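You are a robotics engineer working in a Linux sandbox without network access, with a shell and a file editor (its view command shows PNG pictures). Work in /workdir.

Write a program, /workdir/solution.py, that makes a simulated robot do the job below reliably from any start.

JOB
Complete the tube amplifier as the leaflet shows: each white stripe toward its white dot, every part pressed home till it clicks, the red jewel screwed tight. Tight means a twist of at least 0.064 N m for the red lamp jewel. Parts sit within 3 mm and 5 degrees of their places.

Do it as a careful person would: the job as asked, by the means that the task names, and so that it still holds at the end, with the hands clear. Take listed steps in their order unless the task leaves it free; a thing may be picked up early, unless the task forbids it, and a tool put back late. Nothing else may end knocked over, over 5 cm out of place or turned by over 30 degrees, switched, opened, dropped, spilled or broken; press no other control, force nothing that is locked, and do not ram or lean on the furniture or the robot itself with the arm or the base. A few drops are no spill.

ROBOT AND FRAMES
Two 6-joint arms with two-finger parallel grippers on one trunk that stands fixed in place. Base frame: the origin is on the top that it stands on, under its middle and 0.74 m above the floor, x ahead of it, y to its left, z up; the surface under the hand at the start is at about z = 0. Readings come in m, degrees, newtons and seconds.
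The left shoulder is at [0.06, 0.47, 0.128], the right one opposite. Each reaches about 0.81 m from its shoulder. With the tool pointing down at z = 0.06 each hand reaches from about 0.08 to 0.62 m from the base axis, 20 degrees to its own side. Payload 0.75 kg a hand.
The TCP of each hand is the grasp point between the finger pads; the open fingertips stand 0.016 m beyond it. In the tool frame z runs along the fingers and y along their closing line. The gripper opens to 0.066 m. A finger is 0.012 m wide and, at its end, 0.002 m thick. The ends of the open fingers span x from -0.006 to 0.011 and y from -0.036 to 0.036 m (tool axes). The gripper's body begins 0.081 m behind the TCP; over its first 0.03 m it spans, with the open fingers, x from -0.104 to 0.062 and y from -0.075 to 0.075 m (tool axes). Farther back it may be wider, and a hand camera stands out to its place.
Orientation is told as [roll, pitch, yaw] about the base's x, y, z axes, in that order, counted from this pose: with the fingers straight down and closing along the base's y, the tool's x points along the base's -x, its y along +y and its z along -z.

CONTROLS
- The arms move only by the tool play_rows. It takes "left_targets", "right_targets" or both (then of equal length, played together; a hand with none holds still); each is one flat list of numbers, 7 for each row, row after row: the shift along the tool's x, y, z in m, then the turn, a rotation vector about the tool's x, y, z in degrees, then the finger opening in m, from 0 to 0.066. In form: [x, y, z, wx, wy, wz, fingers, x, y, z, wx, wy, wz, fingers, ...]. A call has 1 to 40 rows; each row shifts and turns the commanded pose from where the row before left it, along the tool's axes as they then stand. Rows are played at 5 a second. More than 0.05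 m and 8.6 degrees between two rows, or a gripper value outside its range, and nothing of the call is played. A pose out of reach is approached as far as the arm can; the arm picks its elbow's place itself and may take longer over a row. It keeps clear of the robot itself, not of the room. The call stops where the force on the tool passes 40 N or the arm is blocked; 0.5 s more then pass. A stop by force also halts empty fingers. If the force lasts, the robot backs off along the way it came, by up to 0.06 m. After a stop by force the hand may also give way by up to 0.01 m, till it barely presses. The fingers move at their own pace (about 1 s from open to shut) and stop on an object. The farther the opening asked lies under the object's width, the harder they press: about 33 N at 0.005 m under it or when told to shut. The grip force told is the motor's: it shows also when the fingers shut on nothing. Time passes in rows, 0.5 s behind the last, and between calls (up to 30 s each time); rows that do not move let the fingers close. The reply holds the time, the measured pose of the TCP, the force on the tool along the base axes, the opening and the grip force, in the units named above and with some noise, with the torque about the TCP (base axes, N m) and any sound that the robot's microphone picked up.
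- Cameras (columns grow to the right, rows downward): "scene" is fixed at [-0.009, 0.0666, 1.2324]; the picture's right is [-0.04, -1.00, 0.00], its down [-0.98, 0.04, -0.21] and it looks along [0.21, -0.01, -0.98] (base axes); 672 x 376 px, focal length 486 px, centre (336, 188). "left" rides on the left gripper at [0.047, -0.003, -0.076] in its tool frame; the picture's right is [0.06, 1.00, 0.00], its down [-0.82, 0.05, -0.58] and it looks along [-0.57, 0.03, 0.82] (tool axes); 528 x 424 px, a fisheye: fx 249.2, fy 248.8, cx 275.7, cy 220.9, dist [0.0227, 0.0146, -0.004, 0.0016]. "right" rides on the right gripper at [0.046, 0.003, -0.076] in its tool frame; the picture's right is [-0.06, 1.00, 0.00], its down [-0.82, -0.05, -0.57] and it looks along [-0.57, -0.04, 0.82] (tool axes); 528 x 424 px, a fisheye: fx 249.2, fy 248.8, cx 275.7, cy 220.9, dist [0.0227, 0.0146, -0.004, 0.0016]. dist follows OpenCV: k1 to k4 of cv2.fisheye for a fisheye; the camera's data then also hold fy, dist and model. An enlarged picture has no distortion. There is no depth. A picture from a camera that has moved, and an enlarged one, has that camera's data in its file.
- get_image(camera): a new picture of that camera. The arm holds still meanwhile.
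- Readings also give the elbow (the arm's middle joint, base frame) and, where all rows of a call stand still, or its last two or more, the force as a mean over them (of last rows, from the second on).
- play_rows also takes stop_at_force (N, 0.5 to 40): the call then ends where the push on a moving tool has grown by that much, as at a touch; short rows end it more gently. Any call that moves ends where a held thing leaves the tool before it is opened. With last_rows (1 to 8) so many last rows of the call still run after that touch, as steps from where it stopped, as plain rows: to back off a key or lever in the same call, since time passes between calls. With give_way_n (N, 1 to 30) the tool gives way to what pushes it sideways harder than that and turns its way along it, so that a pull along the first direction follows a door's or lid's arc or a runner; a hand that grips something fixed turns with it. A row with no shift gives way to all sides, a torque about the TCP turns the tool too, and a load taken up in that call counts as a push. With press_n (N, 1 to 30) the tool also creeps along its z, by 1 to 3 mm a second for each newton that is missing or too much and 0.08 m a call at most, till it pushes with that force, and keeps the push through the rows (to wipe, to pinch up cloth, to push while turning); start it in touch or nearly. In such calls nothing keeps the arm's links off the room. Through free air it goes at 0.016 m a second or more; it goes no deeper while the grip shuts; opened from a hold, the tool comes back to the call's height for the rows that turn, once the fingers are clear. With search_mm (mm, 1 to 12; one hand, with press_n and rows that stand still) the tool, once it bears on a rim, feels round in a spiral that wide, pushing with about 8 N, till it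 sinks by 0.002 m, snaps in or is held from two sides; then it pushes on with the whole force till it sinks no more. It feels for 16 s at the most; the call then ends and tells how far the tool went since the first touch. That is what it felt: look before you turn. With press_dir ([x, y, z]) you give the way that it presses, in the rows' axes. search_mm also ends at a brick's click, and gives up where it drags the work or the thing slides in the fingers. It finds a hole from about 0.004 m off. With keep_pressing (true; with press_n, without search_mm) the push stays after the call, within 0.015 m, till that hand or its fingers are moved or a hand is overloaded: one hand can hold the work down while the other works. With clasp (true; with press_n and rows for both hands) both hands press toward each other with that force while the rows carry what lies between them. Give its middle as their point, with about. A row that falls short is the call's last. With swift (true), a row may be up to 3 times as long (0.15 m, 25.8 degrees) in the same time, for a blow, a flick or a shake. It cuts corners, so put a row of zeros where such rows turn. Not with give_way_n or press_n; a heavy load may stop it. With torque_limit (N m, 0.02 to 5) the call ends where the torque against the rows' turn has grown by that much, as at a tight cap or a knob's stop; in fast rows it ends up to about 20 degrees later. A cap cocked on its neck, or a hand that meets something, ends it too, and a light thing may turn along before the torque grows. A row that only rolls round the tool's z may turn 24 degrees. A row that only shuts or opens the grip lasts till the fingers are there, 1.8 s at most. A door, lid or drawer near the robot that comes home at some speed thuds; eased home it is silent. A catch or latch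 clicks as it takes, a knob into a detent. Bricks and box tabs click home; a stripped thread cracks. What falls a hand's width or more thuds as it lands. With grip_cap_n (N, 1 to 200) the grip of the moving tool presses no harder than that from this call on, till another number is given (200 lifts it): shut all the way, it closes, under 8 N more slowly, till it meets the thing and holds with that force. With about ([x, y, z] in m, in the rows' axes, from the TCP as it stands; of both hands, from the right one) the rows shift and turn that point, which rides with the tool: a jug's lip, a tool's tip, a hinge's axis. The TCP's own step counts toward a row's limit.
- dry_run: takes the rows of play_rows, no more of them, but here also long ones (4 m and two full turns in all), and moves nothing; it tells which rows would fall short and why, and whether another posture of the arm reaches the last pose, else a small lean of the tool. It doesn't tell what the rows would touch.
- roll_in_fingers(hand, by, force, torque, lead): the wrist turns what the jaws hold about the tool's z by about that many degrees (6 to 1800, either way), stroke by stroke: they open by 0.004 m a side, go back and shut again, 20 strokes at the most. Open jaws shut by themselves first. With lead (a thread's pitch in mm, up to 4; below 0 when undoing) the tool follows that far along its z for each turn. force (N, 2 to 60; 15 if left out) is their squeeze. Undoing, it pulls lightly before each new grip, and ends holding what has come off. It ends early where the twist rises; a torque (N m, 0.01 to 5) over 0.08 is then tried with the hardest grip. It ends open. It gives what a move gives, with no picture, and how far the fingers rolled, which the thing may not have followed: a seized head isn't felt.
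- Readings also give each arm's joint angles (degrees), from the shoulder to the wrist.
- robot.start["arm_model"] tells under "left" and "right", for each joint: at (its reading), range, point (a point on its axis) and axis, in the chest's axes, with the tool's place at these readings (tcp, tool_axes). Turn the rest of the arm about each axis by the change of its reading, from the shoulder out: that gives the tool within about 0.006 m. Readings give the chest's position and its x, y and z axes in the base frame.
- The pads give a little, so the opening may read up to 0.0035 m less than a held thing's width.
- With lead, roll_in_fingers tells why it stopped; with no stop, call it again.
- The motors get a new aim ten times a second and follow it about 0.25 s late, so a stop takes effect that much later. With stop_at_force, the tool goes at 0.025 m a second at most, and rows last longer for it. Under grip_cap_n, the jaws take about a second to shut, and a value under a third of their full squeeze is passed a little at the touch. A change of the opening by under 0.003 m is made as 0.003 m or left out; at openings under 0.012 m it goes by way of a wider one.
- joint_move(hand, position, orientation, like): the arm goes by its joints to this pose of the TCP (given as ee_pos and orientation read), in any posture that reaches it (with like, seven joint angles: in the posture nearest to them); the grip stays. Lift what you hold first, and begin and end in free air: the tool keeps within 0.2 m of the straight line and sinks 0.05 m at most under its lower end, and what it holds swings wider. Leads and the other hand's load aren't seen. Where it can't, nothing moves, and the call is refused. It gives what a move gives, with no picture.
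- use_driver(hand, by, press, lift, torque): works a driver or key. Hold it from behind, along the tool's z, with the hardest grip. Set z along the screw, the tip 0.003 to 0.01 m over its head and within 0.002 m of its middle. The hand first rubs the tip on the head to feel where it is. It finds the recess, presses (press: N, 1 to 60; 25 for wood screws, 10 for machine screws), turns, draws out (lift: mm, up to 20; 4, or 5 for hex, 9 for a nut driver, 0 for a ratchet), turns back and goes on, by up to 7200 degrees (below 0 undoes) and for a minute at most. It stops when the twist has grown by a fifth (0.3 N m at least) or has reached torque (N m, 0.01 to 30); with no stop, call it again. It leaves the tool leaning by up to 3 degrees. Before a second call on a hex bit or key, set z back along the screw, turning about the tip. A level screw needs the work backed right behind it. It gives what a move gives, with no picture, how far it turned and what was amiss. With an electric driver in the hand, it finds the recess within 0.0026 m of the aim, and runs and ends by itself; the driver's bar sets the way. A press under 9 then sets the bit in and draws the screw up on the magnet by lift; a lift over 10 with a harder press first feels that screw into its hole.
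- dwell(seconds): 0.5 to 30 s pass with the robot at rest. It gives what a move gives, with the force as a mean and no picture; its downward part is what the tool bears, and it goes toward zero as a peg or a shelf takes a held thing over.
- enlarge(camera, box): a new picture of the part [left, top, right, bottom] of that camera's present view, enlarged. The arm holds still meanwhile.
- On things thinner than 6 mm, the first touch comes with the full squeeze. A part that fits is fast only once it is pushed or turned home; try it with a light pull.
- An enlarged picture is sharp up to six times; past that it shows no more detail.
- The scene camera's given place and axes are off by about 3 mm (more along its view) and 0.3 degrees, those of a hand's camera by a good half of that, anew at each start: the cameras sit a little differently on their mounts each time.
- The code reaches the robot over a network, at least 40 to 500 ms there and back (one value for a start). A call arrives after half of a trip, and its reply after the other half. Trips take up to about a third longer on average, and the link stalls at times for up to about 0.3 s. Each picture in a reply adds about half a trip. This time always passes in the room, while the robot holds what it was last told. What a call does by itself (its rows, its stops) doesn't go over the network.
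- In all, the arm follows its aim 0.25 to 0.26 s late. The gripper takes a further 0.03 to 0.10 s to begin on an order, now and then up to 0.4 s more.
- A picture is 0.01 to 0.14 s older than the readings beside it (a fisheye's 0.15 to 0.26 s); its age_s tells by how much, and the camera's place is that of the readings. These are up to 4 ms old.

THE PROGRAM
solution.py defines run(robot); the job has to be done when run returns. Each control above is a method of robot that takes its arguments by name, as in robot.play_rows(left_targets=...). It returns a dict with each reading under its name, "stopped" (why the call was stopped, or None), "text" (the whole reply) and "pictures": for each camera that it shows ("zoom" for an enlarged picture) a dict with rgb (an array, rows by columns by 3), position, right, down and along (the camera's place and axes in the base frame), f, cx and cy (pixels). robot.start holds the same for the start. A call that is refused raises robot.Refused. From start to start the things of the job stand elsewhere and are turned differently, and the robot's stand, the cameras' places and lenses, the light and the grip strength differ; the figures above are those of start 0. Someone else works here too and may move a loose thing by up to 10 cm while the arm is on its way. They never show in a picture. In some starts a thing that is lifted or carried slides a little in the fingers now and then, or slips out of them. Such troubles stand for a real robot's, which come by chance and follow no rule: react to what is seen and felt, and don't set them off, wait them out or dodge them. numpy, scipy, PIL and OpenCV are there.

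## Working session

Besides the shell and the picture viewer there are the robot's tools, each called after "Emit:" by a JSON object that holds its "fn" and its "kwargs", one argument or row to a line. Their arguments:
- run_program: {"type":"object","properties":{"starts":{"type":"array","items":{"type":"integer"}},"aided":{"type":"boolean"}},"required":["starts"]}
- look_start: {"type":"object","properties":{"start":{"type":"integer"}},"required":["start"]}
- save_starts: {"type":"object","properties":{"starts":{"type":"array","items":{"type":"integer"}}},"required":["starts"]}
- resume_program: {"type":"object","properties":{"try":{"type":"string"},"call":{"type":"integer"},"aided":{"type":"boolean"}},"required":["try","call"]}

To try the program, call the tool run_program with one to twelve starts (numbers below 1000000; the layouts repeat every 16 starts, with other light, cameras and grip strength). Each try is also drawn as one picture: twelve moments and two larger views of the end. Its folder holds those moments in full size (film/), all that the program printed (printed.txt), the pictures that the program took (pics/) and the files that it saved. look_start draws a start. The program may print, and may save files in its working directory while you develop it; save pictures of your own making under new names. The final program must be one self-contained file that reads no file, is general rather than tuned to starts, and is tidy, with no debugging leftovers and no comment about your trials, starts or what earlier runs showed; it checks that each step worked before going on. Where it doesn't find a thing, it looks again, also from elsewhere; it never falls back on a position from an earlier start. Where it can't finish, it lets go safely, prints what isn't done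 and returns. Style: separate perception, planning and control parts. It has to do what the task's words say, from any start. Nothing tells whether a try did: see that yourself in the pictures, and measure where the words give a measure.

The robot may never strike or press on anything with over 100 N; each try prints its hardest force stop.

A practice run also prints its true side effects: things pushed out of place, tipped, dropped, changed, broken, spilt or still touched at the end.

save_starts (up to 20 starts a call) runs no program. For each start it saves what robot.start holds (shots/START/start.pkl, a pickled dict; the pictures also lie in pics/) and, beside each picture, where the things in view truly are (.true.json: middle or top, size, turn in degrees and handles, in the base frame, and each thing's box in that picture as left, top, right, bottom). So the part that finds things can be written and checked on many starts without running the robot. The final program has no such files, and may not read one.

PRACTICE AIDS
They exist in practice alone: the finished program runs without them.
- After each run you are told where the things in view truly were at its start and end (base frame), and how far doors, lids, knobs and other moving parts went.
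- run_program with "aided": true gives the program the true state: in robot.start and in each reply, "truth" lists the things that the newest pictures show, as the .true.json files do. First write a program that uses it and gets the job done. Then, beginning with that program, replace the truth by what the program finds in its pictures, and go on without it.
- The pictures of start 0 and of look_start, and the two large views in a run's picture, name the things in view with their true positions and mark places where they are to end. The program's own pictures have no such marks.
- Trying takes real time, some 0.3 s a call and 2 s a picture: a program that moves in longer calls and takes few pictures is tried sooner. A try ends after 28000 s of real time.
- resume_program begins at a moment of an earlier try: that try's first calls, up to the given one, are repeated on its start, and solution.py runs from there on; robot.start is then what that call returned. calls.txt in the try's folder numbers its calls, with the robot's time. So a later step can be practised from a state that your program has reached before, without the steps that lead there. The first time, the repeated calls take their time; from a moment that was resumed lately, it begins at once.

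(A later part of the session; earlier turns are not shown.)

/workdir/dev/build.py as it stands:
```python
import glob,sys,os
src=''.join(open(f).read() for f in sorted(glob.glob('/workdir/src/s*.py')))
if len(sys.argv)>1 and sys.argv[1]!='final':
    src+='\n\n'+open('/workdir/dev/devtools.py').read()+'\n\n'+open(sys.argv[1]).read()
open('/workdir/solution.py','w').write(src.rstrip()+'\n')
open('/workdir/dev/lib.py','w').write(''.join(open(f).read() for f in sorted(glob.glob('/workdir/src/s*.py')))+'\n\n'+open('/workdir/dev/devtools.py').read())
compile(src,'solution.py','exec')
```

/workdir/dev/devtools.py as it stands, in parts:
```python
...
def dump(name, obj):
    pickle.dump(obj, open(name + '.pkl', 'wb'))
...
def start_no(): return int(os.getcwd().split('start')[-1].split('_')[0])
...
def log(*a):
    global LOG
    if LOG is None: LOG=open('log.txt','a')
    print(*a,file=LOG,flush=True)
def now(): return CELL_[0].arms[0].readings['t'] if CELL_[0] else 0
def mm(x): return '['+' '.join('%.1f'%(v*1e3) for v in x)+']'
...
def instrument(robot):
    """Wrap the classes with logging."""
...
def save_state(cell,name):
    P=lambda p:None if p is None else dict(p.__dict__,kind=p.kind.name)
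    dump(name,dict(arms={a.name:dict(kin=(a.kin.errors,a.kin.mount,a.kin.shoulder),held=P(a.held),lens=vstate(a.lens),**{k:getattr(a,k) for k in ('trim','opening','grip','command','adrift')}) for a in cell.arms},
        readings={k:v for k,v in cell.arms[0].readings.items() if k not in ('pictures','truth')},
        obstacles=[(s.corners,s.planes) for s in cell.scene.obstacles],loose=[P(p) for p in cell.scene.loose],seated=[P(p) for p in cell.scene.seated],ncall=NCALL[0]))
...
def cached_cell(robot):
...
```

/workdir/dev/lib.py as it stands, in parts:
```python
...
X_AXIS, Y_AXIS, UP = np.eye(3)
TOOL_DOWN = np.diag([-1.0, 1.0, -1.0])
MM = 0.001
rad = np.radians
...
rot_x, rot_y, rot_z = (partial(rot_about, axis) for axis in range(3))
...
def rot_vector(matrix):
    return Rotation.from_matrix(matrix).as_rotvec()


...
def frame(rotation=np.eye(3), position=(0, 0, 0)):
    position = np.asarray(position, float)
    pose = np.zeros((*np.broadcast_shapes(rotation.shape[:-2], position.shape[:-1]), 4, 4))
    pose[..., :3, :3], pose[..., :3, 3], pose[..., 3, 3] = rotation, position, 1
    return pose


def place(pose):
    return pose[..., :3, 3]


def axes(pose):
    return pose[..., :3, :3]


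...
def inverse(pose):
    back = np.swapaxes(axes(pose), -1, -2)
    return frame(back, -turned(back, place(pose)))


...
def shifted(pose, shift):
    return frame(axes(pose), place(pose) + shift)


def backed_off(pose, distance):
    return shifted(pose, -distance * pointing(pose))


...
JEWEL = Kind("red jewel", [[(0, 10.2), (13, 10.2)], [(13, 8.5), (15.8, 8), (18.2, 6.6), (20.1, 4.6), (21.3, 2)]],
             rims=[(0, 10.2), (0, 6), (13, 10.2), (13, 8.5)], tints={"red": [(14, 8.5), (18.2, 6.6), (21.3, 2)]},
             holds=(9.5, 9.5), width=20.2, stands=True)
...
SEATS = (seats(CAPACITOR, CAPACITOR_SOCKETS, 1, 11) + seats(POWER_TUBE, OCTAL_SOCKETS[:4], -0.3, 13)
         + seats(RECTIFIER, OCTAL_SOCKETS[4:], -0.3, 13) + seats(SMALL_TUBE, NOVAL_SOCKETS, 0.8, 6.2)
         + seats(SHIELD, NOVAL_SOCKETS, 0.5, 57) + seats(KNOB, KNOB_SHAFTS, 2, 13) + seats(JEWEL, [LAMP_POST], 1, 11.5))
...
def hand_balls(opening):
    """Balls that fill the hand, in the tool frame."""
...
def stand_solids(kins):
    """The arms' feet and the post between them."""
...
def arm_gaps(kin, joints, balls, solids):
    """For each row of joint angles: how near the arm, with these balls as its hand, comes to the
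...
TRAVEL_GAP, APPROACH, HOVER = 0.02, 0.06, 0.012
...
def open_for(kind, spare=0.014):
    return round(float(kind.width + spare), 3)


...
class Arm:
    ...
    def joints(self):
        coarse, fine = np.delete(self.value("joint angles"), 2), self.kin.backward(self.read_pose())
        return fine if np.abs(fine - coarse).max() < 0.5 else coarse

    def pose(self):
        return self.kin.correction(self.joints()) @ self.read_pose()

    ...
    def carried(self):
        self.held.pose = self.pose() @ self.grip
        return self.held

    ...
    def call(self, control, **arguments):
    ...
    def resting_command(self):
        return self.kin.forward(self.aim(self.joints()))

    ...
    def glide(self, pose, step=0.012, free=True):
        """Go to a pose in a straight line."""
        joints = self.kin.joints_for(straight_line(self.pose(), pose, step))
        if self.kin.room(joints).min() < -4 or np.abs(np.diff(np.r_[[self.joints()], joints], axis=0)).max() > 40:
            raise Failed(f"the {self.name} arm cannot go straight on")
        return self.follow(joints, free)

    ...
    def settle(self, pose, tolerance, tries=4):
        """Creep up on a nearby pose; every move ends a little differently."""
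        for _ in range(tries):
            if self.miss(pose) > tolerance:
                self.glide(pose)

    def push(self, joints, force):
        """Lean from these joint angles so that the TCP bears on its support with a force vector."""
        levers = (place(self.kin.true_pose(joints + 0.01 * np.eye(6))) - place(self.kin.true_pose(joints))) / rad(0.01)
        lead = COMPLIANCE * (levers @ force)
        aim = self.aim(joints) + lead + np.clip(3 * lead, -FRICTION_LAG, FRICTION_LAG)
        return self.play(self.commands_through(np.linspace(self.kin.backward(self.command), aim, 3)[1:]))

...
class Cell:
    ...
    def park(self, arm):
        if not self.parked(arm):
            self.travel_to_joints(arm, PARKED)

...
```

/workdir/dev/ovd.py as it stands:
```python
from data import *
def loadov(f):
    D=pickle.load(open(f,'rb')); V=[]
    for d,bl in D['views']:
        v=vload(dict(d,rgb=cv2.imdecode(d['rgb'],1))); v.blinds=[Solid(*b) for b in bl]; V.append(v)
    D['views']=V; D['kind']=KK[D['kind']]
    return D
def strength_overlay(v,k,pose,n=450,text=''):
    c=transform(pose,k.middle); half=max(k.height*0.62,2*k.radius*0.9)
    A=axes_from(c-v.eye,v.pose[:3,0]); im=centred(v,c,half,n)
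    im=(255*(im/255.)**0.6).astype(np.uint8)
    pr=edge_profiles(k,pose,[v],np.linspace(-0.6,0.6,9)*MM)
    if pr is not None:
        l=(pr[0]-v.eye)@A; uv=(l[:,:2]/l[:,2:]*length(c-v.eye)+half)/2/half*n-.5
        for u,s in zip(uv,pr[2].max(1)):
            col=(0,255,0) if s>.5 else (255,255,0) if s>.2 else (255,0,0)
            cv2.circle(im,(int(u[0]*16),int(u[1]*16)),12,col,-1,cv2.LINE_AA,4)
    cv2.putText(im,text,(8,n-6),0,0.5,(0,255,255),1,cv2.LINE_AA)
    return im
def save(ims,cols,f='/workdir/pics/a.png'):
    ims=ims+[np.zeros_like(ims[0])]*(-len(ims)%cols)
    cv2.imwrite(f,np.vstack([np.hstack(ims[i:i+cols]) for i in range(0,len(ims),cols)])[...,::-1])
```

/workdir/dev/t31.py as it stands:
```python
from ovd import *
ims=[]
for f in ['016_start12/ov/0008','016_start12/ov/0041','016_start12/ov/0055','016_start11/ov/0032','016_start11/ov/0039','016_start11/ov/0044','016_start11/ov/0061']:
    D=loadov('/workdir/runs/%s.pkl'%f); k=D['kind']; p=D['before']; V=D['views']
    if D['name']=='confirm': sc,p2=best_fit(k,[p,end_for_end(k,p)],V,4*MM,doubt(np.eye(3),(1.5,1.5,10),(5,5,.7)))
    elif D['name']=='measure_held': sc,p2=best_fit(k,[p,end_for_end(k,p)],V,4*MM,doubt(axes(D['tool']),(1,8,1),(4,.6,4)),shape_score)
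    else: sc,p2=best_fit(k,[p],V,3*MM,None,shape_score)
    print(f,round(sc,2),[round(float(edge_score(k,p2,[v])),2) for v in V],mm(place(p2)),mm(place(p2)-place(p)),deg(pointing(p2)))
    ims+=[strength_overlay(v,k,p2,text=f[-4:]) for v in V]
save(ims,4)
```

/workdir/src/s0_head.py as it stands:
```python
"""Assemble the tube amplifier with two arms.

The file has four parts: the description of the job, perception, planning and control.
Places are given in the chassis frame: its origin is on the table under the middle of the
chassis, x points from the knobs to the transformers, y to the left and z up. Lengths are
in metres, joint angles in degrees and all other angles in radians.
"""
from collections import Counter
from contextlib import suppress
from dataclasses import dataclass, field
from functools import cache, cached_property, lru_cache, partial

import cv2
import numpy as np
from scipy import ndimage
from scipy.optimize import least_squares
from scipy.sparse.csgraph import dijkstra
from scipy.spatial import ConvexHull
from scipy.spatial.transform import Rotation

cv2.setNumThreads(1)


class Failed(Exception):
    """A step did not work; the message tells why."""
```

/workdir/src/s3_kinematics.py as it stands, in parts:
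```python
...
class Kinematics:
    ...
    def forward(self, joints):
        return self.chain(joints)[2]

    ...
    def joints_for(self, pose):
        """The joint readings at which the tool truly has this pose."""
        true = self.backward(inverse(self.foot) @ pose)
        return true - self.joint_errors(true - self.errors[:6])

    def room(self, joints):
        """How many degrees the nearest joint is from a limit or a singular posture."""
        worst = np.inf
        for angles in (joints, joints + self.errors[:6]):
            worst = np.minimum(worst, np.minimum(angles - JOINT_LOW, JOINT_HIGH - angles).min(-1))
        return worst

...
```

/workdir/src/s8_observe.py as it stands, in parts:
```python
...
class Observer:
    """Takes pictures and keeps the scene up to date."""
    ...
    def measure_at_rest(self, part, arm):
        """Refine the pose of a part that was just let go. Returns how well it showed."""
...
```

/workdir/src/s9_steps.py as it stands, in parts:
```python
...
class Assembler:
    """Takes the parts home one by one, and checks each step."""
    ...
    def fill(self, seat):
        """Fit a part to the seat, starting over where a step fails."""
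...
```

```bash
cd /workdir; sed -i 's/^from contextlib import suppress/from contextlib import suppress\nfrom copy import copy/; s/^from scipy.optimize import least_squares/from scipy.linalg import block_diag\nfrom scipy.optimize import least_squares/' src/s0_head.py
sed -n 1,128p src/s3_kinematics.py | grep -v '^$' | cut -c1-150 | head -110
cat > dev/h2.py <<'EOF'
PLAN={4:[0,2],11:[7,10],12:[13,14],2:[3,6],6:[16],3:[]}
def lower(self, arm, seat, home):
    log('LOWER home',mm(place(home)))
    mouth = shifted(home, UP * (seat.entry + 0.002))
    arm.glide(shifted(mouth, UP * 0.002), 0.005)
    arm.settle(mouth, 0.6 * MM, 4)
    arm.glide(shifted(home, 0.001 * UP), 0.003 if seat.entry < 0.02 else 0.006, free=False)
    h=place(arm.pose())[2] - place(home)[2]; log('height',h*1e3)
    if h>8*MM:
        arm.glide(shifted(home, UP * (seat.entry + HOVER)), 0.005, free=False); raise Failed('not in')
def screw_on(self, arm, seat):
    save_state(self.cell,'screw'); print('screw at',NCALL[0])
    home = seat.pose @ inverse(arm.grip); log('home',mm(place(home)))
    mouth = shifted(home, UP * (seat.entry + 0.002))
    arm.glide(shifted(mouth, UP * 0.002), 0.005)
    arm.settle(mouth, 0.5 * MM, 6)
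    arm.glide(shifted(home, 0.003 * UP), 0.003, free=False)
    arm.push(arm.joints(),-5*UP)
    part,arm.held=arm.carried(),None
    for k in range(3):
        r=arm.call('roll_in_fingers',hand=arm.name,by=720,force=15,torque=0.08,lead=1.5)
        print([l for l in r['text'].split('\n') if not l.startswith(('left_','right_','chest','truth'))])
        self.observer.measure_at_rest(part,arm)
        if r['stopped']: break
    arm.opening=open_for(JEWEL); arm.command=arm.resting_command(); arm.adrift=True
    arm.glide(backed_off(arm.pose(),0.05),free=False)
    self.observer.measure_at_rest(part,arm)
def probe(robot,cell):
    arm=cell.arms[1]; kin=arm.kin; out=[]
    for z,tilt in ((0.02,0),(0.06,0),(0.02,-25),(0.02,25)):
        for yaw in range(-180,180,30):
            turn=rot_z(rad(70)); R=turn@rot_y(rad(tilt))@rot_z(rad(yaw))@TOOL_DOWN
            rs=np.arange(0.27,0.09,-0.005)
            poses=frame(R,kin.true_shoulder*[1,1,0]+np.outer(rs,turn[:,0])+UP*z)
            q=kin.joints_for(poses); ok=kin.room(q)>0
            if not ok[0]: continue
            n=np.argmin(ok) if not ok.all() else len(ok)
            cmds=kin.forward(q[:n]); rows=[]; c=arm.command
            for k in cmds:
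                st=inverse(c)@k; rows+=[*place(st),*np.degrees(rot_vector(axes(st))),0.042]; c=k
            try: t=robot.dry_run(right_targets=[float(v) for v in rows])['text']
            except robot.Refused as e: t='REF '+str(e)
            g=arm_gaps(kin,q[:n],hand_balls(0.042),stand_solids([a.kin for a in cell.arms]))
            log(z,tilt,yaw,'n',n,'mine',np.argmax(g<0)+1 if (g<0).any() else None,t[:330]); out.append((z,tilt,yaw,q[:n],t))
    dump('probe',out)
def run(robot):
    Assembler.lower=lower; Assembler.screw_on=screw_on
    robot=instrument(robot); cell=cached_cell(robot); A=Assembler(cell,Observer(cell))
    globals()['ATTEMPTS']=2
    if start_no()==3: return probe(robot,cell)
    for i in PLAN[start_no()]:
        save_state(cell,'state%d'%NCALL[0])
        print(i,A.fill(SEATS[i]),now())
        if any(a.held for a in cell.arms): break
    for a in cell.arms: cell.park(a)
EOF
python3 dev/build.py dev/h2.py; cd dev; sed -i 's/4\*MM,None,shape/4*MM,ANY_POSE,shape/; s/3\*MM,None,shape/3*MM,ANY_POSE,shape/; s/p=D\[.before.\]; V=D\[.views.\]/p=D["before"]; V=D["views"]; V[-1].slack=0.0015*(len(V)>1)/' t31.py; python3 t31.py
```

```text
# ======================================================================================
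# The arms: kinematics and calibration
# ======================================================================================
SIDES = {"left": -1.0, "right": 1.0}
UPPER_ARM = np.array([0.06, 0.0, 0.3])
FOREARM, HAND_LENGTH = 0.3, 0.2
JOINT_LOW = np.array([-120.0, -100, 22, -170, 12, -173])
JOINT_HIGH = np.array([150.0, 69, 176, 170, 124, 173])
PARKED = np.array([0.0, -19, 91, 0, 109, 0])
WIDE_OPEN = 0.066
class Kinematics:
    """One arm's nominal kinematics in the robot's base frame, and its errors.
    The errors are fitted to camera poses that were measured against the chassis. They are:
    six joint offsets, three joint compliances, the shift and the lean of the arm's foot in
    the chassis frame, and the shift and the turn of the camera on its mount.
    """
    SPREAD = np.r_[20.0, [2.5] * 5, 0.05, 0.15, 0.3, 0.3, 0.3, 0.003, [rad(0.4)] * 2,
                   [0.002] * 3, [rad(0.2)] * 3]
    def __init__(self, name, shoulder, mount, chassis_guess):
        self.side, self.shoulder, self.mount = SIDES[name], np.asarray(shoulder, float), mount
        self.prior = np.zeros(len(self.SPREAD))
        self.prior[9:11] = -np.asarray(chassis_guess)
        self.sightings = []
        self._set_errors(self.prior.copy())
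    def _set_errors(self, errors):
        self.errors = errors
        lean = rot([errors[12], errors[13], 0])
        self.foot = frame(lean, self.shoulder - lean @ self.shoulder + errors[9:12])
        self.mount_error = frame(rot(errors[17:20]), errors[14:17])
        self.true_shoulder = transform(self.foot, self.shoulder)
    def chain(self, joints):
        """The elbow's and the wrist's place and the tool's pose, by the nominal model."""
        q, s = np.moveaxis(rad(joints), -1, 0), self.side
        turn = rot_z(s * q[0]) @ rot_y(q[1])
        elbow = self.shoulder + turn @ UPPER_ARM
        turn = turn @ rot_y(q[2])
        wrist = elbow + FOREARM * turn[..., 2]
        turn = turn @ rot_z(s * q[3]) @ rot_y(q[4]) @ rot_z(s * q[5])
        return elbow, wrist, frame(turn, wrist + HAND_LENGTH * turn[..., 2])
    def forward(self, joints):
        return self.chain(joints)[2]
    def backward(self, pose):
        """Joint angles for a nominal tool pose, elbow up. Out of reach, the arm is stretched."""
        x, y, z = np.moveaxis(place(pose) - HAND_LENGTH * pointing(pose) - self.shoulder, -1, 0)
        heading, out = np.arctan2(y, x), np.hypot(x, y)
        upper, crank = length(UPPER_ARM), np.arctan2(UPPER_ARM[0], UPPER_ARM[2])
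        cosine = np.clip((out ** 2 + z ** 2 - upper ** 2 - FOREARM ** 2) / (2 * upper * FOREARM), -1, 1)
        bend = np.arccos(cosine)
        rise = np.arctan2(out, z) - np.arctan2(FOREARM * np.sin(bend), upper + FOREARM * cosine)
        rest = np.swapaxes(rot_z(heading) @ rot_y(rise + bend), -1, -2) @ axes(pose)
        return np.degrees(np.stack([self.side * heading, rise - crank, bend + crank,
                                    self.side * np.arctan2(rest[..., 1, 2], rest[..., 0, 2]),
                                    np.arccos(np.clip(rest[..., 2, 2], -1, 1)),
                                    self.side * np.arctan2(rest[..., 2, 1], -rest[..., 2, 0])], -1))
    @staticmethod
    def gravity_torques(joints):
        """What the arm's own weight puts on each joint, in N m."""
        _, lift, elbow, roll, pitch, _ = np.moveaxis(rad(joints), -1, 0)
        fore, hand = lift + elbow, 0.71
        on_pitch = hand * (np.sin(fore) * np.cos(roll) * np.cos(pitch) + np.cos(fore) * np.sin(pitch))
        on_roll = -hand * np.sin(fore) * np.sin(roll) * np.sin(pitch)
        on_elbow = 5.6 * np.sin(fore) + hand * (np.sin(fore) * np.cos(pitch)
                                                + np.cos(fore) * np.cos(roll) * np.sin(pitch))
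        on_lift = on_elbow + 29.4 * (UPPER_ARM[0] * np.cos(lift) + UPPER_ARM[2] * np.sin(lift))
        return np.stack([0 * lift, on_lift, on_elbow, on_roll, on_pitch, 0 * lift], -1)
    def joint_errors(self, joints):
        give = np.zeros(6)
        give[[1, 2, 4]] = self.errors[6:9]
        return self.errors[:6] + give * self.gravity_torques(joints)
    def true_chain(self, joints):
        """Like chain, but where the links truly are in the chassis frame."""
        elbow, wrist, tool = self.chain(joints + self.joint_errors(joints))
        return transform(self.foot, elbow), transform(self.foot, wrist), self.foot @ tool
    def true_pose(self, joints):
        return self.true_chain(joints)[2]
    def correction(self, joints):
        """What turns a pose that was read at these joint angles into the true one."""
        return self.true_pose(joints) @ inverse(self.forward(joints))
    def joints_for(self, pose):
        """The joint readings at which the tool truly has this pose."""
        true = self.backward(inverse(self.foot) @ pose)
        return true - self.joint_errors(true - self.errors[:6])
    def room(self, joints):
        """How many degrees the nearest joint is from a limit or a singular posture."""
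        worst = np.inf
        for angles in (joints, joints + self.errors[:6]):
            worst = np.minimum(worst, np.minimum(angles - JOINT_LOW, JOINT_HIGH - angles).min(-1))
        return worst
    def camera_pose(self, joints, read_pose):
        return self.correction(joints) @ read_pose @ self.mount_error
    def camera_in_tool(self):
        return self.mount @ self.mount_error
    def learn(self, joints, read_pose, seen_pose, weights):
        """Add one measured camera pose and fit the errors anew. Returns its misfit."""
        self.sightings.append((joints, read_pose, seen_pose, weights))
        def misfits(errors):
            self._set_errors(errors)
            gaps = []
            for q, read, seen, weight in self.sightings:
                gap = self.camera_pose(q, read) @ inverse(seen)
                gaps.append(weight @ np.r_[rot_vector(gap[:3, :3]), transform(gap, DECK_MIDDLE) - DECK_MIDDLE])
            return np.concatenate(gaps + [(errors - self.prior) / self.SPREAD])
        fit = least_squares(misfits, self.errors, x_scale=self.SPREAD, max_nfev=12, ftol=1e-4)
        return np.linalg.norm(misfits(fit.x)[:-len(self.SPREAD)][-6:])
016_start12/ov/0008 0.54 [0.49] [-254.2 -364.4 -0.1] [0.5 0.0 -0.1] [-0.2 0.2 57.3]
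016_start12/ov/0041 0.54 [0.48] [-86.1 -257.5 9.0] [-0.2 0.6 -0.0] [-0.3 0.2 57.3]
016_start12/ov/0055 0.63 [0.39, 0.5] [-65.4 -13.3 85.9] [0.1 0.0 1.5] [1.2 -1.1 57.3]
016_start11/ov/0032 0.62 [0.55, 0.51] [-184.4 -67.1 106.4] [-0.4 0.1 -0.1] [26.1 46.2 21.6]
016_start11/ov/0039 0.67 [0.55, 0.63] [-67.4 151.4 75.0] [0.2 -0.1 -0.6] [-0.1 0.1 57.3]
016_start11/ov/0044 0.65 [0.57, 0.56] [-70.2 147.5 74.9] [-1.5 -1.2 -0.7] [1.2 0.9 57.3]
016_start11/ov/0061 0.68 [0.62, 0.62] [-68.9 149.0 58.5] [-0.2 -0.1 -0.5] [0.3 0.0 57.3]
```

Emit:
{"fn": "run_program", "kwargs": {
  "starts": [4,11,12,2,6,3]
}}

```text
start 4: the program crashed; ended at 114 s after 91 calls; force stops 1, the hardest at 40 N; side effects: amp preamp1 on the floor; amp can2 is still touched; picture: runs/017_start4/film.png
truly, at the start (base frame, m): amplifier chassis middle [0.347, 0.13, 0.069], turned -90.0 degrees; small tube middle [0.197, 0.127, 0.019], turned 25.0 degrees; small tube middle [0.208, -0.343, 0.01], turned 7.0 degrees; small tube middle [0.466, -0.254, 0.019], turned 142.0 degrees; blue capacitor middle [0.231, 0.346, 0.025], turned 73.0 degrees; blue capacitor middle [0.459, 0.453, 0.025], turned 100.0 degrees; brown rectifier tube middle [0.517, 0.292, 0.017], turned -137.0 degrees; black power tube middle [0.335, 0.375, 0.058], turned -113.0 degrees; black power tube middle [0.527, 0.37, 0.015], turned -31.0 degrees; black power tube middle [0.409, 0.444, 0.024], turned 18.0 degrees; black power tube middle [0.56, 0.193, 0.015], turned -84.0 degrees; tube shield middle [0.155, -0.131, 0.013], turned 76.0 degrees; tube shield middle [0.3, -0.185, 0.04], turned -78.0 degrees; tube shield middle [0.319, -0.244, 0.022], turned -87.0 degrees; pointer knob middle [0.384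, -0.135, 0.019], turned -61.0 degrees; pointer knob middle [0.152, -0.291, 0.01], turned 70.0 degrees
truly, at the end (base frame, m): amplifier chassis middle [0.312, 0.159, 0.069], turned -88.0 degrees; small tube middle [0.1, 0.143, 0.01], turned 4.0 degrees; small tube middle [0.208, -0.343, 0.01], turned 7.0 degrees; small tube middle [0.442, -0.226, 0.019], turned 143.0 degrees; blue capacitor middle [0.198, 0.371, 0.025], turned 73.0 degrees; blue capacitor middle [0.39, 0.155, 0.102], turned 158.0 degrees; brown rectifier tube middle [0.517, 0.292, 0.017], turned -137.0 degrees; black power tube middle [0.303, 0.401, 0.058], turned -112.0 degrees; black power tube middle [0.527, 0.37, 0.015], turned -31.0 degrees; black power tube middle [0.383, 0.473, 0.025], turned -175.0 degrees; black power tube middle [0.56, 0.193, 0.015], turned -84.0 degrees; tube shield middle [0.138, -0.129, 0.013], turned 91.0 degrees; tube shield middle [0.275, -0.16, 0.04], turned -77.0 degrees; tube shield middle [0.294, -0.219, 0.022], turned -86.0 degrees; pointer knob middle [0.358, -0.109, 0.019], turned -60.0 degrees; pointer knob middle [0.408, -0.096, 0.019], turned 76.0 degrees
blue capacitor: the blue capacitor did not click
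blue capacitor: the blue capacitor did not click
0 False 112.6
Traceback (most recent call last):
  File "solution.py", line 2443, in run
    for a in cell.arms: cell.park(a)
                        ~~~~~~~~~^^^
  File "solution.py", line 1869, in park
    self.travel_to_joints(arm, PARKED)
    ~~~~~~~~~~~~~~~~~~~~~^^^^^^^^^^^^^
  File "solution.py", line 1854, in travel_to_joints
    arm.follow(np.repeat(route, 2, 0)[:-1])
    ~~~~~~~~~~^^^^^^^^^^^^^^^^^^^^^^^^^^^^^
  File "solution.py", line 1771, in follow
    raise Failed(f"the {self.name} arm was stopped: {reply['stopped']}")
<run_path>.Failed: the left arm was stopped: stopped in row 5 (left hand): the force on the tool passed its limit at 40 N (the readings are from after the stop); the commanded pose is now the measured one

start 11: the program ran to its end; ended at 199 s after 130 calls; force stops 0; side effects: amp shield2 is still touched; picture: runs/017_start11/film.png
truly, at the start (base frame, m): amplifier chassis middle [0.347, 0.03, 0.069], turned -90.0 degrees; small tube middle [0.176, -0.278, 0.015], turned -130.0 degrees; small tube middle [0.228, -0.415, 0.01], turned -116.0 degrees; small tube middle [0.437, -0.191, 0.019], turned -12.0 degrees; blue capacitor middle [0.083, 0.244, 0.016], turned -151.0 degrees; blue capacitor middle [0.159, 0.368, 0.016], turned -90.0 degrees; brown rectifier tube middle [0.214, 0.486, 0.021], turned 173.0 degrees; black power tube middle [0.335, 0.275, 0.058], turned -113.0 degrees; black power tube middle [0.304, 0.437, 0.024], turned 164.0 degrees; black power tube middle [0.523, 0.285, 0.015], turned 9.0 degrees; black power tube middle [0.507, 0.154, 0.015], turned 168.0 degrees; tube shield middle [0.143, -0.202, 0.013], turned -166.0 degrees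; tube shield middle [0.3, -0.285, 0.04], turned -78.0 degrees; tube shield middle [0.271, -0.333, 0.022], turned -178.0 degrees; pointer knob middle [0.322, -0.232, 0.019], turned -151.0 degrees; pointer knob middle [0.047, -0.293, 0.01], turned 139.0 degrees
truly, at the end (base frame, m): amplifier chassis middle [0.347, 0.03, 0.069], turned -90.0 degrees; small tube middle [0.319, 0.23, 0.019], turned 118.0 degrees; small tube middle [0.228, -0.415, 0.01], turned -116.0 degrees; small tube middle [0.437, -0.191, 0.019], turned -12.0 degrees; blue capacitor middle [0.083, 0.244, 0.016], turned -151.0 degrees; blue capacitor middle [0.159, 0.368, 0.016], turned -90.0 degrees; brown rectifier tube middle [0.214, 0.486, 0.021], turned 174.0 degrees; black power tube middle [0.338, 0.28, 0.058], turned -109.0 degrees; black power tube middle [0.305, 0.437, 0.024], turned 163.0 degrees; black power tube middle [0.523, 0.285, 0.015], turned 9.0 degrees; black power tube middle [0.507, 0.154, 0.015], turned 168.0 degrees; tube shield middle [0.143, -0.202, 0.013], turned -166.0 degrees; tube shield middle [0.298, 0.468, 0.304], turned 145.0 degrees; tube shield middle [0.271, -0.333, 0.022], turned -178.0 degrees; pointer knob middle [0.322, -0.232, 0.019], turned -151.0 degrees; pointer knob middle [0.047, -0.293, 0.01], turned 139.0 degrees
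7 True 81.7
tube shield: the tube shield did not click
tube shield: the tube shield did not click
10 False 185.1

start 12: the program ran to its end; ended at 197 s after 137 calls; force stops 0; side effects: none; picture: runs/017_start12/film.png
truly, at the start (base frame, m): amplifier chassis middle [0.347, 0.03, 0.069], turned -90.0 degrees; small tube middle [0.14, -0.14, 0.01], turned -110.0 degrees; small tube middle [0.239, -0.422, 0.01], turned -90.0 degrees; small tube middle [0.399, -0.286, 0.019], turned -141.0 degrees; blue capacitor middle [0.178, 0.186, 0.022], turned -175.0 degrees; blue capacitor middle [0.498, 0.237, 0.02], turned -49.0 degrees; brown rectifier tube middle [0.392, 0.31, 0.034], turned -85.0 degrees; black power tube middle [0.335, 0.275, 0.058], turned -113.0 degrees; black power tube middle [0.145, 0.342, 0.015], turned -98.0 degrees; black power tube middle [0.371, 0.403, 0.024], turned -33.0 degrees; black power tube middle [0.524, 0.119, 0.015], turned 105.0 degrees; tube shield middle [0.147, -0.063, 0.013], turned 7.0 degrees; tube shield middle [0.3, -0.285, 0.04], turned -78.0 degrees; tube shield middle [0.437, -0.207, 0.022], turned 153.0 degrees; pointer knob middle [0.261, -0.229, 0.019], turned -90.0 degrees; pointer knob middle [0.369, -0.381, 0.019], turned -83.0 degrees
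truly, at the end (base frame, m): amplifier chassis middle [0.347, 0.03, 0.069], turned -90.0 degrees; small tube middle [0.14, -0.14, 0.01], turned -110.0 degrees; small tube middle [0.239, -0.422, 0.01], turned -90.0 degrees; small tube middle [0.399, -0.286, 0.019], turned -141.0 degrees; blue capacitor middle [0.178, 0.186, 0.022], turned -175.0 degrees; blue capacitor middle [0.498, 0.237, 0.02], turned -49.0 degrees; brown rectifier tube middle [0.392, 0.31, 0.034], turned -85.0 degrees; black power tube middle [0.335, 0.275, 0.058], turned -113.0 degrees; black power tube middle [0.145, 0.342, 0.015], turned -98.0 degrees; black power tube middle [0.371, 0.403, 0.024], turned -33.0 degrees; black power tube middle [0.524, 0.119, 0.015], turned 105.0 degrees; tube shield middle [0.147, -0.063, 0.013], turned 7.0 degrees; tube shield middle [0.3, -0.285, 0.04], turned -78.0 degrees; tube shield middle [0.437, -0.207, 0.022], turned 153.0 degrees; pointer knob middle [0.261, -0.229, 0.019], turned -90.0 degrees; pointer knob middle [0.369, -0.381, 0.019], turned -83.0 degrees
pointer knob: the fingers did not get round the pointer knob
pointer knob: the fingers did not get round the pointer knob
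13 False 101.8
pointer knob: the fingers did not get round the pointer knob
pointer knob: the fingers did not get round the pointer knob
14 False 197.1

start 2: the program ran to its end; ended at 139 s after 91 calls; force stops 0; side effects: amp power1 is still touched; picture: runs/017_start2/film.png
truly, at the start (base frame, m): amplifier chassis middle [0.347, 0.03, 0.069], turned -90.0 degrees; small tube middle [0.139, -0.239, 0.01], turned 180.0 degrees; small tube middle [0.264, -0.382, 0.019], turned -93.0 degrees; small tube middle [0.189, -0.422, 0.01], turned -85.0 degrees; blue capacitor middle [0.174, 0.138, 0.02], turned 127.0 degrees; blue capacitor middle [0.41, 0.42, 0.025], turned -3.0 degrees; brown rectifier tube middle [0.293, 0.396, 0.026], turned -178.0 degrees; black power tube middle [0.335, 0.275, 0.058], turned -113.0 degrees; black power tube middle [0.384, 0.348, 0.024], turned 7.0 degrees; black power tube middle [0.52, 0.216, 0.015], turned -46.0 degrees; black power tube middle [0.146, 0.326, 0.015], turned 108.0 degrees; tube shield middle [0.18, 0.037, 0.018], turned -30.0 degrees; tube shield middle [0.3, -0.285, 0.04], turned -78.0 degrees; tube shield middle [0.467, -0.358, 0.022], turned 133.0 degrees; pointer knob middle [0.146, -0.141, 0.01], turned 123.0 degrees; pointer knob middle [0.4, -0.279, 0.019], turned -78.0 degrees
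truly, at the end (base frame, m): amplifier chassis middle [0.347, 0.03, 0.069], turned -90.0 degrees; small tube middle [0.139, -0.239, 0.01], turned 180.0 degrees; small tube middle [0.264, -0.382, 0.019], turned -93.0 degrees; small tube middle [0.189, -0.422, 0.01], turned -85.0 degrees; blue capacitor middle [0.174, 0.138, 0.02], turned 127.0 degrees; blue capacitor middle [0.41, 0.42, 0.025], turned -3.0 degrees; brown rectifier tube middle [0.293, 0.396, 0.026], turned -178.0 degrees; black power tube middle [0.297, 0.469, 0.293], turned -149.0 degrees; black power tube middle [0.384, 0.348, 0.024], turned 7.0 degrees; black power tube middle [0.52, 0.216, 0.015], turned -46.0 degrees; black power tube middle [0.146, 0.326, 0.015], turned 108.0 degrees; tube shield middle [0.18, 0.037, 0.018], turned -30.0 degrees; tube shield middle [0.3, -0.285, 0.04], turned -78.0 degrees; tube shield middle [0.467, -0.358, 0.022], turned 133.0 degrees; pointer knob middle [0.146, -0.141, 0.01], turned 123.0 degrees; pointer knob middle [0.4, -0.279, 0.019], turned -78.0 degrees
black power tube: the black power tube is not where it was seen
black power tube: not in
3 False 127.4

start 6: the program ran to its end; ended at 78 s after 42 calls; force stops 0; side effects: none; picture: runs/017_start6/film.png
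truly, at the start (base frame, m): amplifier chassis middle [0.344, 0.031, 0.069], turned -90.0 degrees; small tube middle [0.211, -0.187, 0.019], turned -46.0 degrees; small tube middle [0.139, -0.346, 0.01], turned -147.0 degrees; small tube middle [0.416, -0.382, 0.019], turned 53.0 degrees; blue capacitor middle [0.165, 0.246, 0.016], turned 41.0 degrees; blue capacitor middle [0.388, 0.36, 0.025], turned 118.0 degrees; brown rectifier tube middle [0.173, 0.342, 0.023], turned -131.0 degrees; black power tube middle [0.332, 0.276, 0.058], turned -113.0 degrees; black power tube middle [0.289, 0.389, 0.024], turned -179.0 degrees; black power tube middle [0.446, 0.325, 0.024], turned -103.0 degrees; black power tube middle [0.535, 0.023, 0.015], turned -164.0 degrees; tube shield middle [0.19, -0.005, 0.022], turned -101.0 degrees; tube shield middle [0.298, -0.284, 0.04], turned -78.0 degrees; tube shield middle [0.417, -0.243, 0.022], turned -10.0 degrees; pointer knob middle [0.219, -0.256, 0.019], turned -50.0 degrees; pointer knob middle [0.184, -0.348, 0.015], turned 130.0 degrees
truly, at the end (base frame, m): amplifier chassis middle [0.344, 0.031, 0.069], turned -90.0 degrees; small tube middle [0.211, -0.187, 0.019], turned -46.0 degrees; small tube middle [0.139, -0.346, 0.01], turned -147.0 degrees; small tube middle [0.416, -0.382, 0.019], turned 53.0 degrees; blue capacitor middle [0.165, 0.246, 0.016], turned 41.0 degrees; blue capacitor middle [0.388, 0.36, 0.025], turned 118.0 degrees; brown rectifier tube middle [0.173, 0.342, 0.023], turned -131.0 degrees; black power tube middle [0.332, 0.276, 0.058], turned -113.0 degrees; black power tube middle [0.289, 0.389, 0.024], turned -179.0 degrees; black power tube middle [0.446, 0.325, 0.024], turned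 -103.0 degrees; black power tube middle [0.535, 0.023, 0.015], turned -164.0 degrees; tube shield middle [0.19, -0.005, 0.022], turned -101.0 degrees; tube shield middle [0.298, -0.284, 0.04], turned -78.0 degrees; tube shield middle [0.417, -0.243, 0.022], turned -10.0 degrees; pointer knob middle [0.219, -0.256, 0.019], turned -50.0 degrees; pointer knob middle [0.184, -0.348, 0.015], turned 130.0 degrees
screw at 22
['t: 61.7', 'fingers rolled: 21.0', 'strokes: 2', 'stopped: the twist at the wrist rose to the torque asked for']
16 True 65.7

start 3: the program ran to its end; ended at 17 s after 48 calls; force stops 0; side effects: none; picture: runs/017_start3/film.png
truly, at the start (base frame, m): amplifier chassis middle [0.347, -0.07, 0.069], turned -90.0 degrees; small tube middle [0.165, -0.194, 0.01], turned 64.0 degrees; small tube middle [0.457, -0.434, 0.019], turned -95.0 degrees; small tube middle [0.209, -0.533, 0.01], turned 43.0 degrees; blue capacitor middle [0.197, 0.17, 0.025], turned 57.0 degrees; blue capacitor middle [0.245, 0.245, 0.045], turned -97.0 degrees; brown rectifier tube middle [0.142, 0.307, 0.017], turned -140.0 degrees; black power tube middle [0.335, 0.175, 0.058], turned -113.0 degrees; black power tube middle [0.4, 0.324, 0.024], turned -91.0 degrees; black power tube middle [0.313, 0.279, 0.025], turned -137.0 degrees; black power tube middle [0.228, 0.433, 0.015], turned -104.0 degrees; tube shield middle [0.179, -0.042, 0.019], turned 82.0 degrees; tube shield middle [0.3, -0.385, 0.04], turned -78.0 degrees; tube shield middle [0.276, -0.432, 0.022], turned 154.0 degrees; pointer knob middle [0.127, -0.268, 0.01], turned -34.0 degrees; pointer knob middle [0.581, -0.145, 0.01], turned -45.0 degrees
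truly, at the end (base frame, m): amplifier chassis middle [0.347, -0.07, 0.069], turned -90.0 degrees; small tube middle [0.165, -0.194, 0.01], turned 64.0 degrees; small tube middle [0.457, -0.434, 0.019], turned -95.0 degrees; small tube middle [0.209, -0.533, 0.01], turned 43.0 degrees; blue capacitor middle [0.197, 0.17, 0.025], turned 57.0 degrees; blue capacitor middle [0.245, 0.245, 0.045], turned -97.0 degrees; brown rectifier tube middle [0.142, 0.307, 0.017], turned -140.0 degrees; black power tube middle [0.335, 0.175, 0.058], turned -113.0 degrees; black power tube middle [0.4, 0.324, 0.024], turned -91.0 degrees; black power tube middle [0.313, 0.279, 0.025], turned -137.0 degrees; black power tube middle [0.228, 0.433, 0.015], turned -104.0 degrees; tube shield middle [0.179, -0.042, 0.019], turned 82.0 degrees; tube shield middle [0.3, -0.385, 0.04], turned -78.0 degrees; tube shield middle [0.276, -0.432, 0.022], turned 154.0 degrees; pointer knob middle [0.127, -0.268, 0.01], turned -34.0 degrees; pointer knob middle [0.581, -0.145, 0.01], turned -45.0 degrees
```

```bash
cd /workdir; sed -n '/^LOWER/,$p' runs/017_start4/log.txt | cut -c1-200 | head -28; echo; sed -n '/^LOWER/,$p' runs/017_start11/log.txt | cut -c1-220 | grep -v dwel | head -72
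```

```text
LOWER@57 t79 home [72.7 -13.1 114.5] tilt 0.6 q[44. 30. 62.  1. 87. -3.]
LOWER home [72.7 -13.1 114.5]
    #58 t80.7 l play2 p[73.1 -14.8 130.9] F[1.2, -2.6, 0.8] T[0.05, 0.05, 0.02] gap 30.3/33 
    #59 t81.5 l play1 p[73.2 -13.9 126.4] F[4.1, -4.7, 0.3] T[0.01, 0.05, 0.05] gap 30.3/33 
    #60 t82.4 l play1 p[72.0 -13.1 126.4] F[-1.6, 1.4, -1.8] T[-0.02, -0.07, 0.04] gap 30.3/33 
    #61 t83.3 l play1 p[72.0 -13.0 126.6] F[-2.0, 1.0, -1.6] T[-0.05, -0.06, 0.04] gap 30.3/33 
    #62 t84.2 l play1 p[72.7 -13.3 127.7] F[-2.2, 1.4, -2.5] T[0.03, 0.03, -0.05] gap 30.3/33 
    #63 t85.8 l play5 p[73.0 -13.2 119.7] F[-0.7, -1.0, 9.9] T[0.2, 0.19, -0.07] gap 30.3/33 
height 5.176729362565302
PRESS@63 t86 
    #64 t86.9 l play2 p[73.0 -13.2 119.4] F[-1.5, 0.8, 6.4] T[-0.1, -0.16, 0.01] gap 30.3/33 
    #65 t88.0 l play2 p[72.8 -12.9 118.9] F[3.3, -2.4, 13.6] T[0.11, 0.08, 0.02] gap 30.3/33 
    #66 t89.1 l play2 p[72.8 -12.9 118.9] F[1.1, -1.5, 13.6] T[0.01, -0.06, 0.02] gap 30.3/34 
    #67 t90.2 l play2 p[72.8 -12.9 118.6] F[1.9, -2.6, 16.1] T[-0.06, -0.01, 0.0] gap 30.3/33 
    #68 t91.2 l play2 p[72.9 -13.1 118.1] F[0.6, 0.0, 15.7] T[-0.01, -0.16, 0.05] gap 30.3/33 
    #69 t92.3 l play2 p[72.9 -13.1 117.9] F[0.8, 0.1, 16.1] T[-0.11, -0.14, -0.01] gap 30.3/33 
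    #70 t93.2 l play1 p[73.1 -13.0 117.8] F[0.1, -0.9, -1.3] T[-0.04, -0.1, 0.03] gap 30.3/33 
REGRASP_FOR@70 t93 
LINE_UP@70 t93 
    #71 t94.1 l play1 p[71.5 -12.8 136.5] F[0.6, -0.2, -2.4] T[-0.04, -0.03, -0.02] gap 30.3/33 
    #72 t95.0 l play1 p[73.4 -13.1 137.1] F[5.1, -5.0, -0.2] T[0.02, 0.08, 0.02] gap 30.3/33 
    #73 t95.9 r play1 p[-44.6 -40.7 145.6] F[-0.6, 1.0, 1.4] T[0.0, 0.04, -0.04] gap 66.0/0 
    #74 t97.1 l dwel p[73.5 -12.9 137.3] F[4.6, -4.8, -0.2] T[0.03, 0.04, -0.01] gap 30.3/33 
    #76 t98.5 r dwel p[-44.2 -40.9 144.6] F[-0.1, 1.1, 1.8] T[-0.02, -0.03, -0.07] gap 66.0/0 
  measure_held@77 blue capacitor r=[[-0. score [0.78 0.71] moved [0.2 0.2 0.4] turn [-0.7 -0.7 -0.0] grip [3.5 -0.1 22.9] axis [0.4 0.0] known 0 stripes [] cpu 0.3
LOWER@77 t98 home [72.7 -13.5 114.4] tilt 0.4 q[44. 30. 63.  1. 86. -3.]
LOWER home [72.7 -13.5 114.4]
    #78 t100.1 l play2 p[72.2 -13.0 131.5] F[-3.2, 4.6, -1.8] T[-0.01, -0.05, -0.07] gap 30.3/33 

LOWER@44 t67 home [-71.0 148.1 103.9] tilt 0.7 q[  54.    5.  105.   -2.   71. -101.]
LOWER home [-71.0 148.1 103.9]
    #45 t69.1 l play2 p[-69.5 147.9 114.4] F[0.1, 0.0, 1.5] T[0.0, 0.03, 0.07] gap 19.1/33 
    #46 t70.0 l play1 p[-70.9 146.3 111.2] F[-0.1, 0.6, 0.7] T[-0.02, -0.04, -0.01] gap 19.1/33 
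    #47 t70.9 l play1 p[-71.0 148.4 112.8] F[1.9, -3.8, -0.6] T[-0.03, 0.03, 0.05] gap 19.1/32 
    #48 t71.8 l play1 p[-70.9 147.7 111.9] F[3.1, -2.1, 0.8] T[0.03, 0.03, -0.04] gap 19.1/33 
    #49 t73.0 l play3 p[-70.9 148.0 105.7] F[-0.5, 0.6, 4.1] T[0.02, 0.05, 0.07] gap 19.1/33 
height 1.8576423637255424
PRESS@49 t73 
    #50 t74.1 l play2 p[-70.9 148.0 105.5] F[0.3, -1.3, 10.9] T[-0.05, -0.06, 0.0] gap 19.1/33 
    #51 t75.2 l play2 p[-70.9 148.2 105.4] F[0.7, -1.2, 13.1] T[-0.06, -0.03, -0.02] gap 19.1/33 
    #52 t76.2 l play2 p[-71.0 148.3 105.2] F[2.1, -2.7, 14.2] T[-0.01, 0.11, 0.0] gap 19.1/33 heard: snap
    #53 t77.1 l play1 p[-70.9 148.5 104.5] F[2.0, -2.8, -1.6] T[-0.11, 0.0, -0.05] gap 19.1/33 
    #54 t78.6 l play1 p[-70.9 148.5 104.5] F[-1.1, 1.5, 0.6] T[0.02, -0.02, 0.01] gap 31.1/0 
    #55 t80.5 l play6 p[-71.9 150.0 149.7] F[0.1, -0.5, -2.4] T[-0.01, -0.07, 0.03] gap 31.1/0 
  measure_at_rest@58 small tube r=0.714 score [0.65 0.64] moved [-0.1 -0.4 0.2] turn [0.2 -0.0 -0.5] at [-68.9 148.9 58.6] axis [-0.2 -0.0] roll -0.5 known 1 stripes ['0:0.00', '-0:0.65'] cpu 0.2
FILL@58 t82 10 tube shield
TAKE@58 t82 
    #59 t84.0 r play1 p[-164.7 4.4 133.6] F[0.2, -1.5, -0.2] T[0.03, -0.01, 0.0] gap 43.0/0 
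    #60 t92.8 r play40 p[-8.7 -302.5 141.4] F[3.5, 2.6, 0.0] T[-0.02, -0.04, 0.09] gap 43.0/0 
    #61 t95.7 r play11 p[-49.5 -318.6 123.7] F[2.5, 2.7, 0.2] T[0.0, -0.04, 0.09] gap 43.0/0 
  confirm@63 tube shield r=True score [0.57] moved [0.0 0.8 0.1] turn [-0.0 0.0 -0.0] at [-47.3 -313.9 9.1] axis [0.0 0.0] roll -180.0 known 0 stripes [] cpu 0.1
CLOSE_ON@63 t97 right tilt 0 at [-48.7 -316.5 62.1] q[ 42.  -1. 125.  -8.  55. 160.]
    #64 t98.5 r play3 p[-48.0 -316.6 96.2] F[0.8, -0.3, 1.6] T[-0.02, 0.07, 0.02] gap 43.0/0 
    #65 t100.0 r play4 p[-48.3 -316.0 65.5] F[-0.2, 1.7, 1.8] T[-0.05, 0.01, -0.05] gap 43.0/0 
    #66 t100.8 r play1 p[-47.7 -316.1 61.2] F[0.7, 0.4, 2.2] T[-0.04, 0.0, 0.0] gap 43.0/0 
    #67 t102.1 r play1 p[-47.8 -316.9 60.4] F[0.6, 1.3, 6.0] T[-0.11, -0.02, -0.05] gap 25.2/33 
    #68 t103.4 r play3 p[-48.3 -318.5 81.3] F[0.6, -1.1, -2.2] T[0.04, 0.0, 0.08] gap 25.0/33 
    #69 t104.9 r play4 p[-48.6 -316.5 122.8] F[0.3, -0.3, -3.2] T[0.0, -0.07, 0.03] gap 25.0/33 
REGRASP_FOR@69 t105 
PUT_DOWN@69 t105 
    #70 t108.3 r play13 p[-205.9 -79.1 80.2] F[-1.3, -3.6, -0.3] T[-0.05, 0.03, -0.08] gap 25.0/33 
    #71 t110.0 r play5 p[-205.5 -79.0 51.0] F[0.8, 0.3, 6.7] T[-0.08, 0.08, 0.02] gap 25.0/33 
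    #72 t111.0 r play1 p[-205.6 -79.2 50.2] F[1.6, 0.7, 1.4] T[-0.07, -0.04, 0.03] gap 41.0/0 
    #73 t113.3 r play8 p[-205.7 -79.3 110.0] F[0.6, -0.1, -3.4] T[0.02, -0.03, 0.07] gap 41.0/0 
TAKE@73 t113 
    #74 t117.3 r play16 p[-50.1 -490.2 324.5] F[2.2, 0.9, 0.7] T[-0.01, -0.03, -0.04] gap 41.0/0 
    #75 t118.4 l play1 p[-71.4 147.1 155.6] F[2.3, -2.1, 0.0] T[0.02, 0.06, -0.03] gap 43.0/0 
    #76 t120.5 l play7 p[-216.1 -76.9 112.8] F[-0.6, 7.2, -1.4] T[-0.01, -0.04, -0.04] gap 43.0/0 
  confirm@78 tube shield r=True score [0.65] moved [-0.9 -0.1 0.1] turn [-0.2 0.2 -0.0] at [-208.6 -77.4 -0.2] axis [-0.1 -0.0] roll -94.0 known 0 stripes [] cpu 0.1
CLOSE_ON@78 t122 left tilt 0 at [-211.4 -78.7 52.8] q[ 82.  39.  65.  -2.  77. -72.]
    #79 t123.3 l play3 p[-210.6 -79.0 89.2] F[-0.6, -0.4, 1.2] T[0.03, -0.04, 0.02] gap 43.0/0 
    #80 t124.2 l play1 p[-211.0 -76.0 85.3] F[0.3, 5.4, -0.4] T[-0.06, 0.0, 0.04] gap 43.0/0 
    #81 t125.0 l play1 p[-210.4 -78.8 85.8] F[0.7, -0.7, -1.7] T[0.05, 0.02, 0.05] gap 43.0/0 
    #82 t126.5 l play4 p[-210.1 -80.4 58.6] F[-0.1, 0.0, 2.1] T[0.03, 0.0, -0.06] gap 43.0/0 
    #83 t127.4 l play1 p[-211.6 -80.7 55.0] F[0.2, 0.1, 1.1] T[-0.02, -0.02, -0.01] gap 43.0/0 
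    #84 t128.9 l play1 p[-212.0 -81.1 54.2] F[0.0, -0.1, 4.2] T[0.03, -0.02, 0.07] gap 25.7/33 
    #85 t130.3 l play3 p[-211.2 -80.8 72.9] F[0.0, -0.1, -2.5] T[-0.05, 0.01, -0.01] gap 25.7/33 
    #86 t131.7 l play4 p[-212.3 -78.0 112.6] F[-0.3, -0.5, -2.4] T[0.03, -0.04, 0.0] gap 25.7/33 
LINE_UP@86 t132 
    #87 t133.8 l play7 p[-73.0 145.5 182.6] F[2.5, -3.6, 1.1] T[-0.01, 0.04, 0.01] gap 25.4/33 
    #88 t134.7 l play1 p[-74.0 148.4 180.9] F[0.1, -1.6, 0.9] T[-0.09, 0.0, -0.01] gap 25.4/33 
    #89 t136.1 r play1 p[-50.9 -490.4 324.8] F[2.4, -0.4, 2.7] T[-0.01, 0.0, -0.02] gap 66.1/0 
    #90 t143.9 r play35 p[-145.3 55.4 176.5] F[-0.4, 0.6, 2.8] T[0.01, 0.04, -0.07] gap 66.1/0 
  measure_held@94 tube shield r=[[-1. score [0.76 0.71] moved [-0.2 -0.1 0.5] turn [0.2 0.2 0.0] grip [4.3 0.1 22.6] axis [-0.0 0.1] known 0 stripes [] cpu 0.2
LOWER@94 t146 home [-73.0 147.5 111.1] tilt 0.1 q[  54.    2.   97.   -2.   82. -104.]
LOWER home [-73.0 147.5 111.1]
    #95 t147.9 l play2 p[-70.7 146.8 172.6] F[0.6, -0.1, 2.2] T[0.03, 0.08, 0.05] gap 25.4/33 
    #96 t148.8 l play1 p[-72.4 145.7 171.8] F[2.2, -4.3, 0.5] T[0.02, -0.07, 0.0] gap 25.4/33 
    #97 t149.7 l play1 p[-72.9 148.3 170.9] F[0.5, -2.1, 1.4] T[-0.06, -0.01, -0.07] gap 25.4/33 
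    #98 t150.5 l play1 p[-72.7 146.9 170.2] F[2.0, -1.4, 0.6] T[0.1, -0.02, -0.06] gap 25.4/33 
    #99 t151.4 l play1 p[-74.0 148.1 169.6] F[-3.2, 3.5, -1.6] T[0.02, -0.04, -0.02] gap 25.4/33 
    #100 t154.1 l play10 p[-72.5 146.8 112.5] F[0.9, 0.5, 0.8] T[0.0, 0.0, -0.02] gap 25.4/33 
height 1.3451082678443833
PRESS@100 t154 
    #101 t155.1 l play2 p[-72.8 147.5 111.6] F[-0.8, 1.2, 6.9] T[-0.03, -0.13, 0.01] gap 25.2/33 
    #102 t156.2 l play2 p[-72.8 147.5 111.5] F[0.7, 1.3, 11.2] T[0.01, -0.08, 0.01] gap 25.2/33 
    #103 t157.3 l play2 p[-72.7 147.7 111.3] F[-0.3, 1.7, 13.6] T[-0.02, -0.06, 0.04] gap 25.0/33 
    #104 t158.4 l play2 p[-72.6 147.7 111.2] F[-1.3, 1.0, 14.8] T[0.0, -0.14, 0.01] gap 25.0/34 
    #105 t159.4 l play2 p[-72.7 147.6 111.2] F[-1.3, 0.9, 16.9] T[0.1, 0.0, 0.04] gap 25.0/33 
    #106 t160.5 l play2 p[-72.6 147.5 111.1] F[0.2, 0.0, 18.1] T[0.07, -0.06, 0.01] gap 25.0/33 
    #107 t161.4 l play1 p[-72.9 147.8 111.9] F[-0.9, 2.2, -1.8] T[-0.05, -0.05, 0.01] gap 25.0/32 
```

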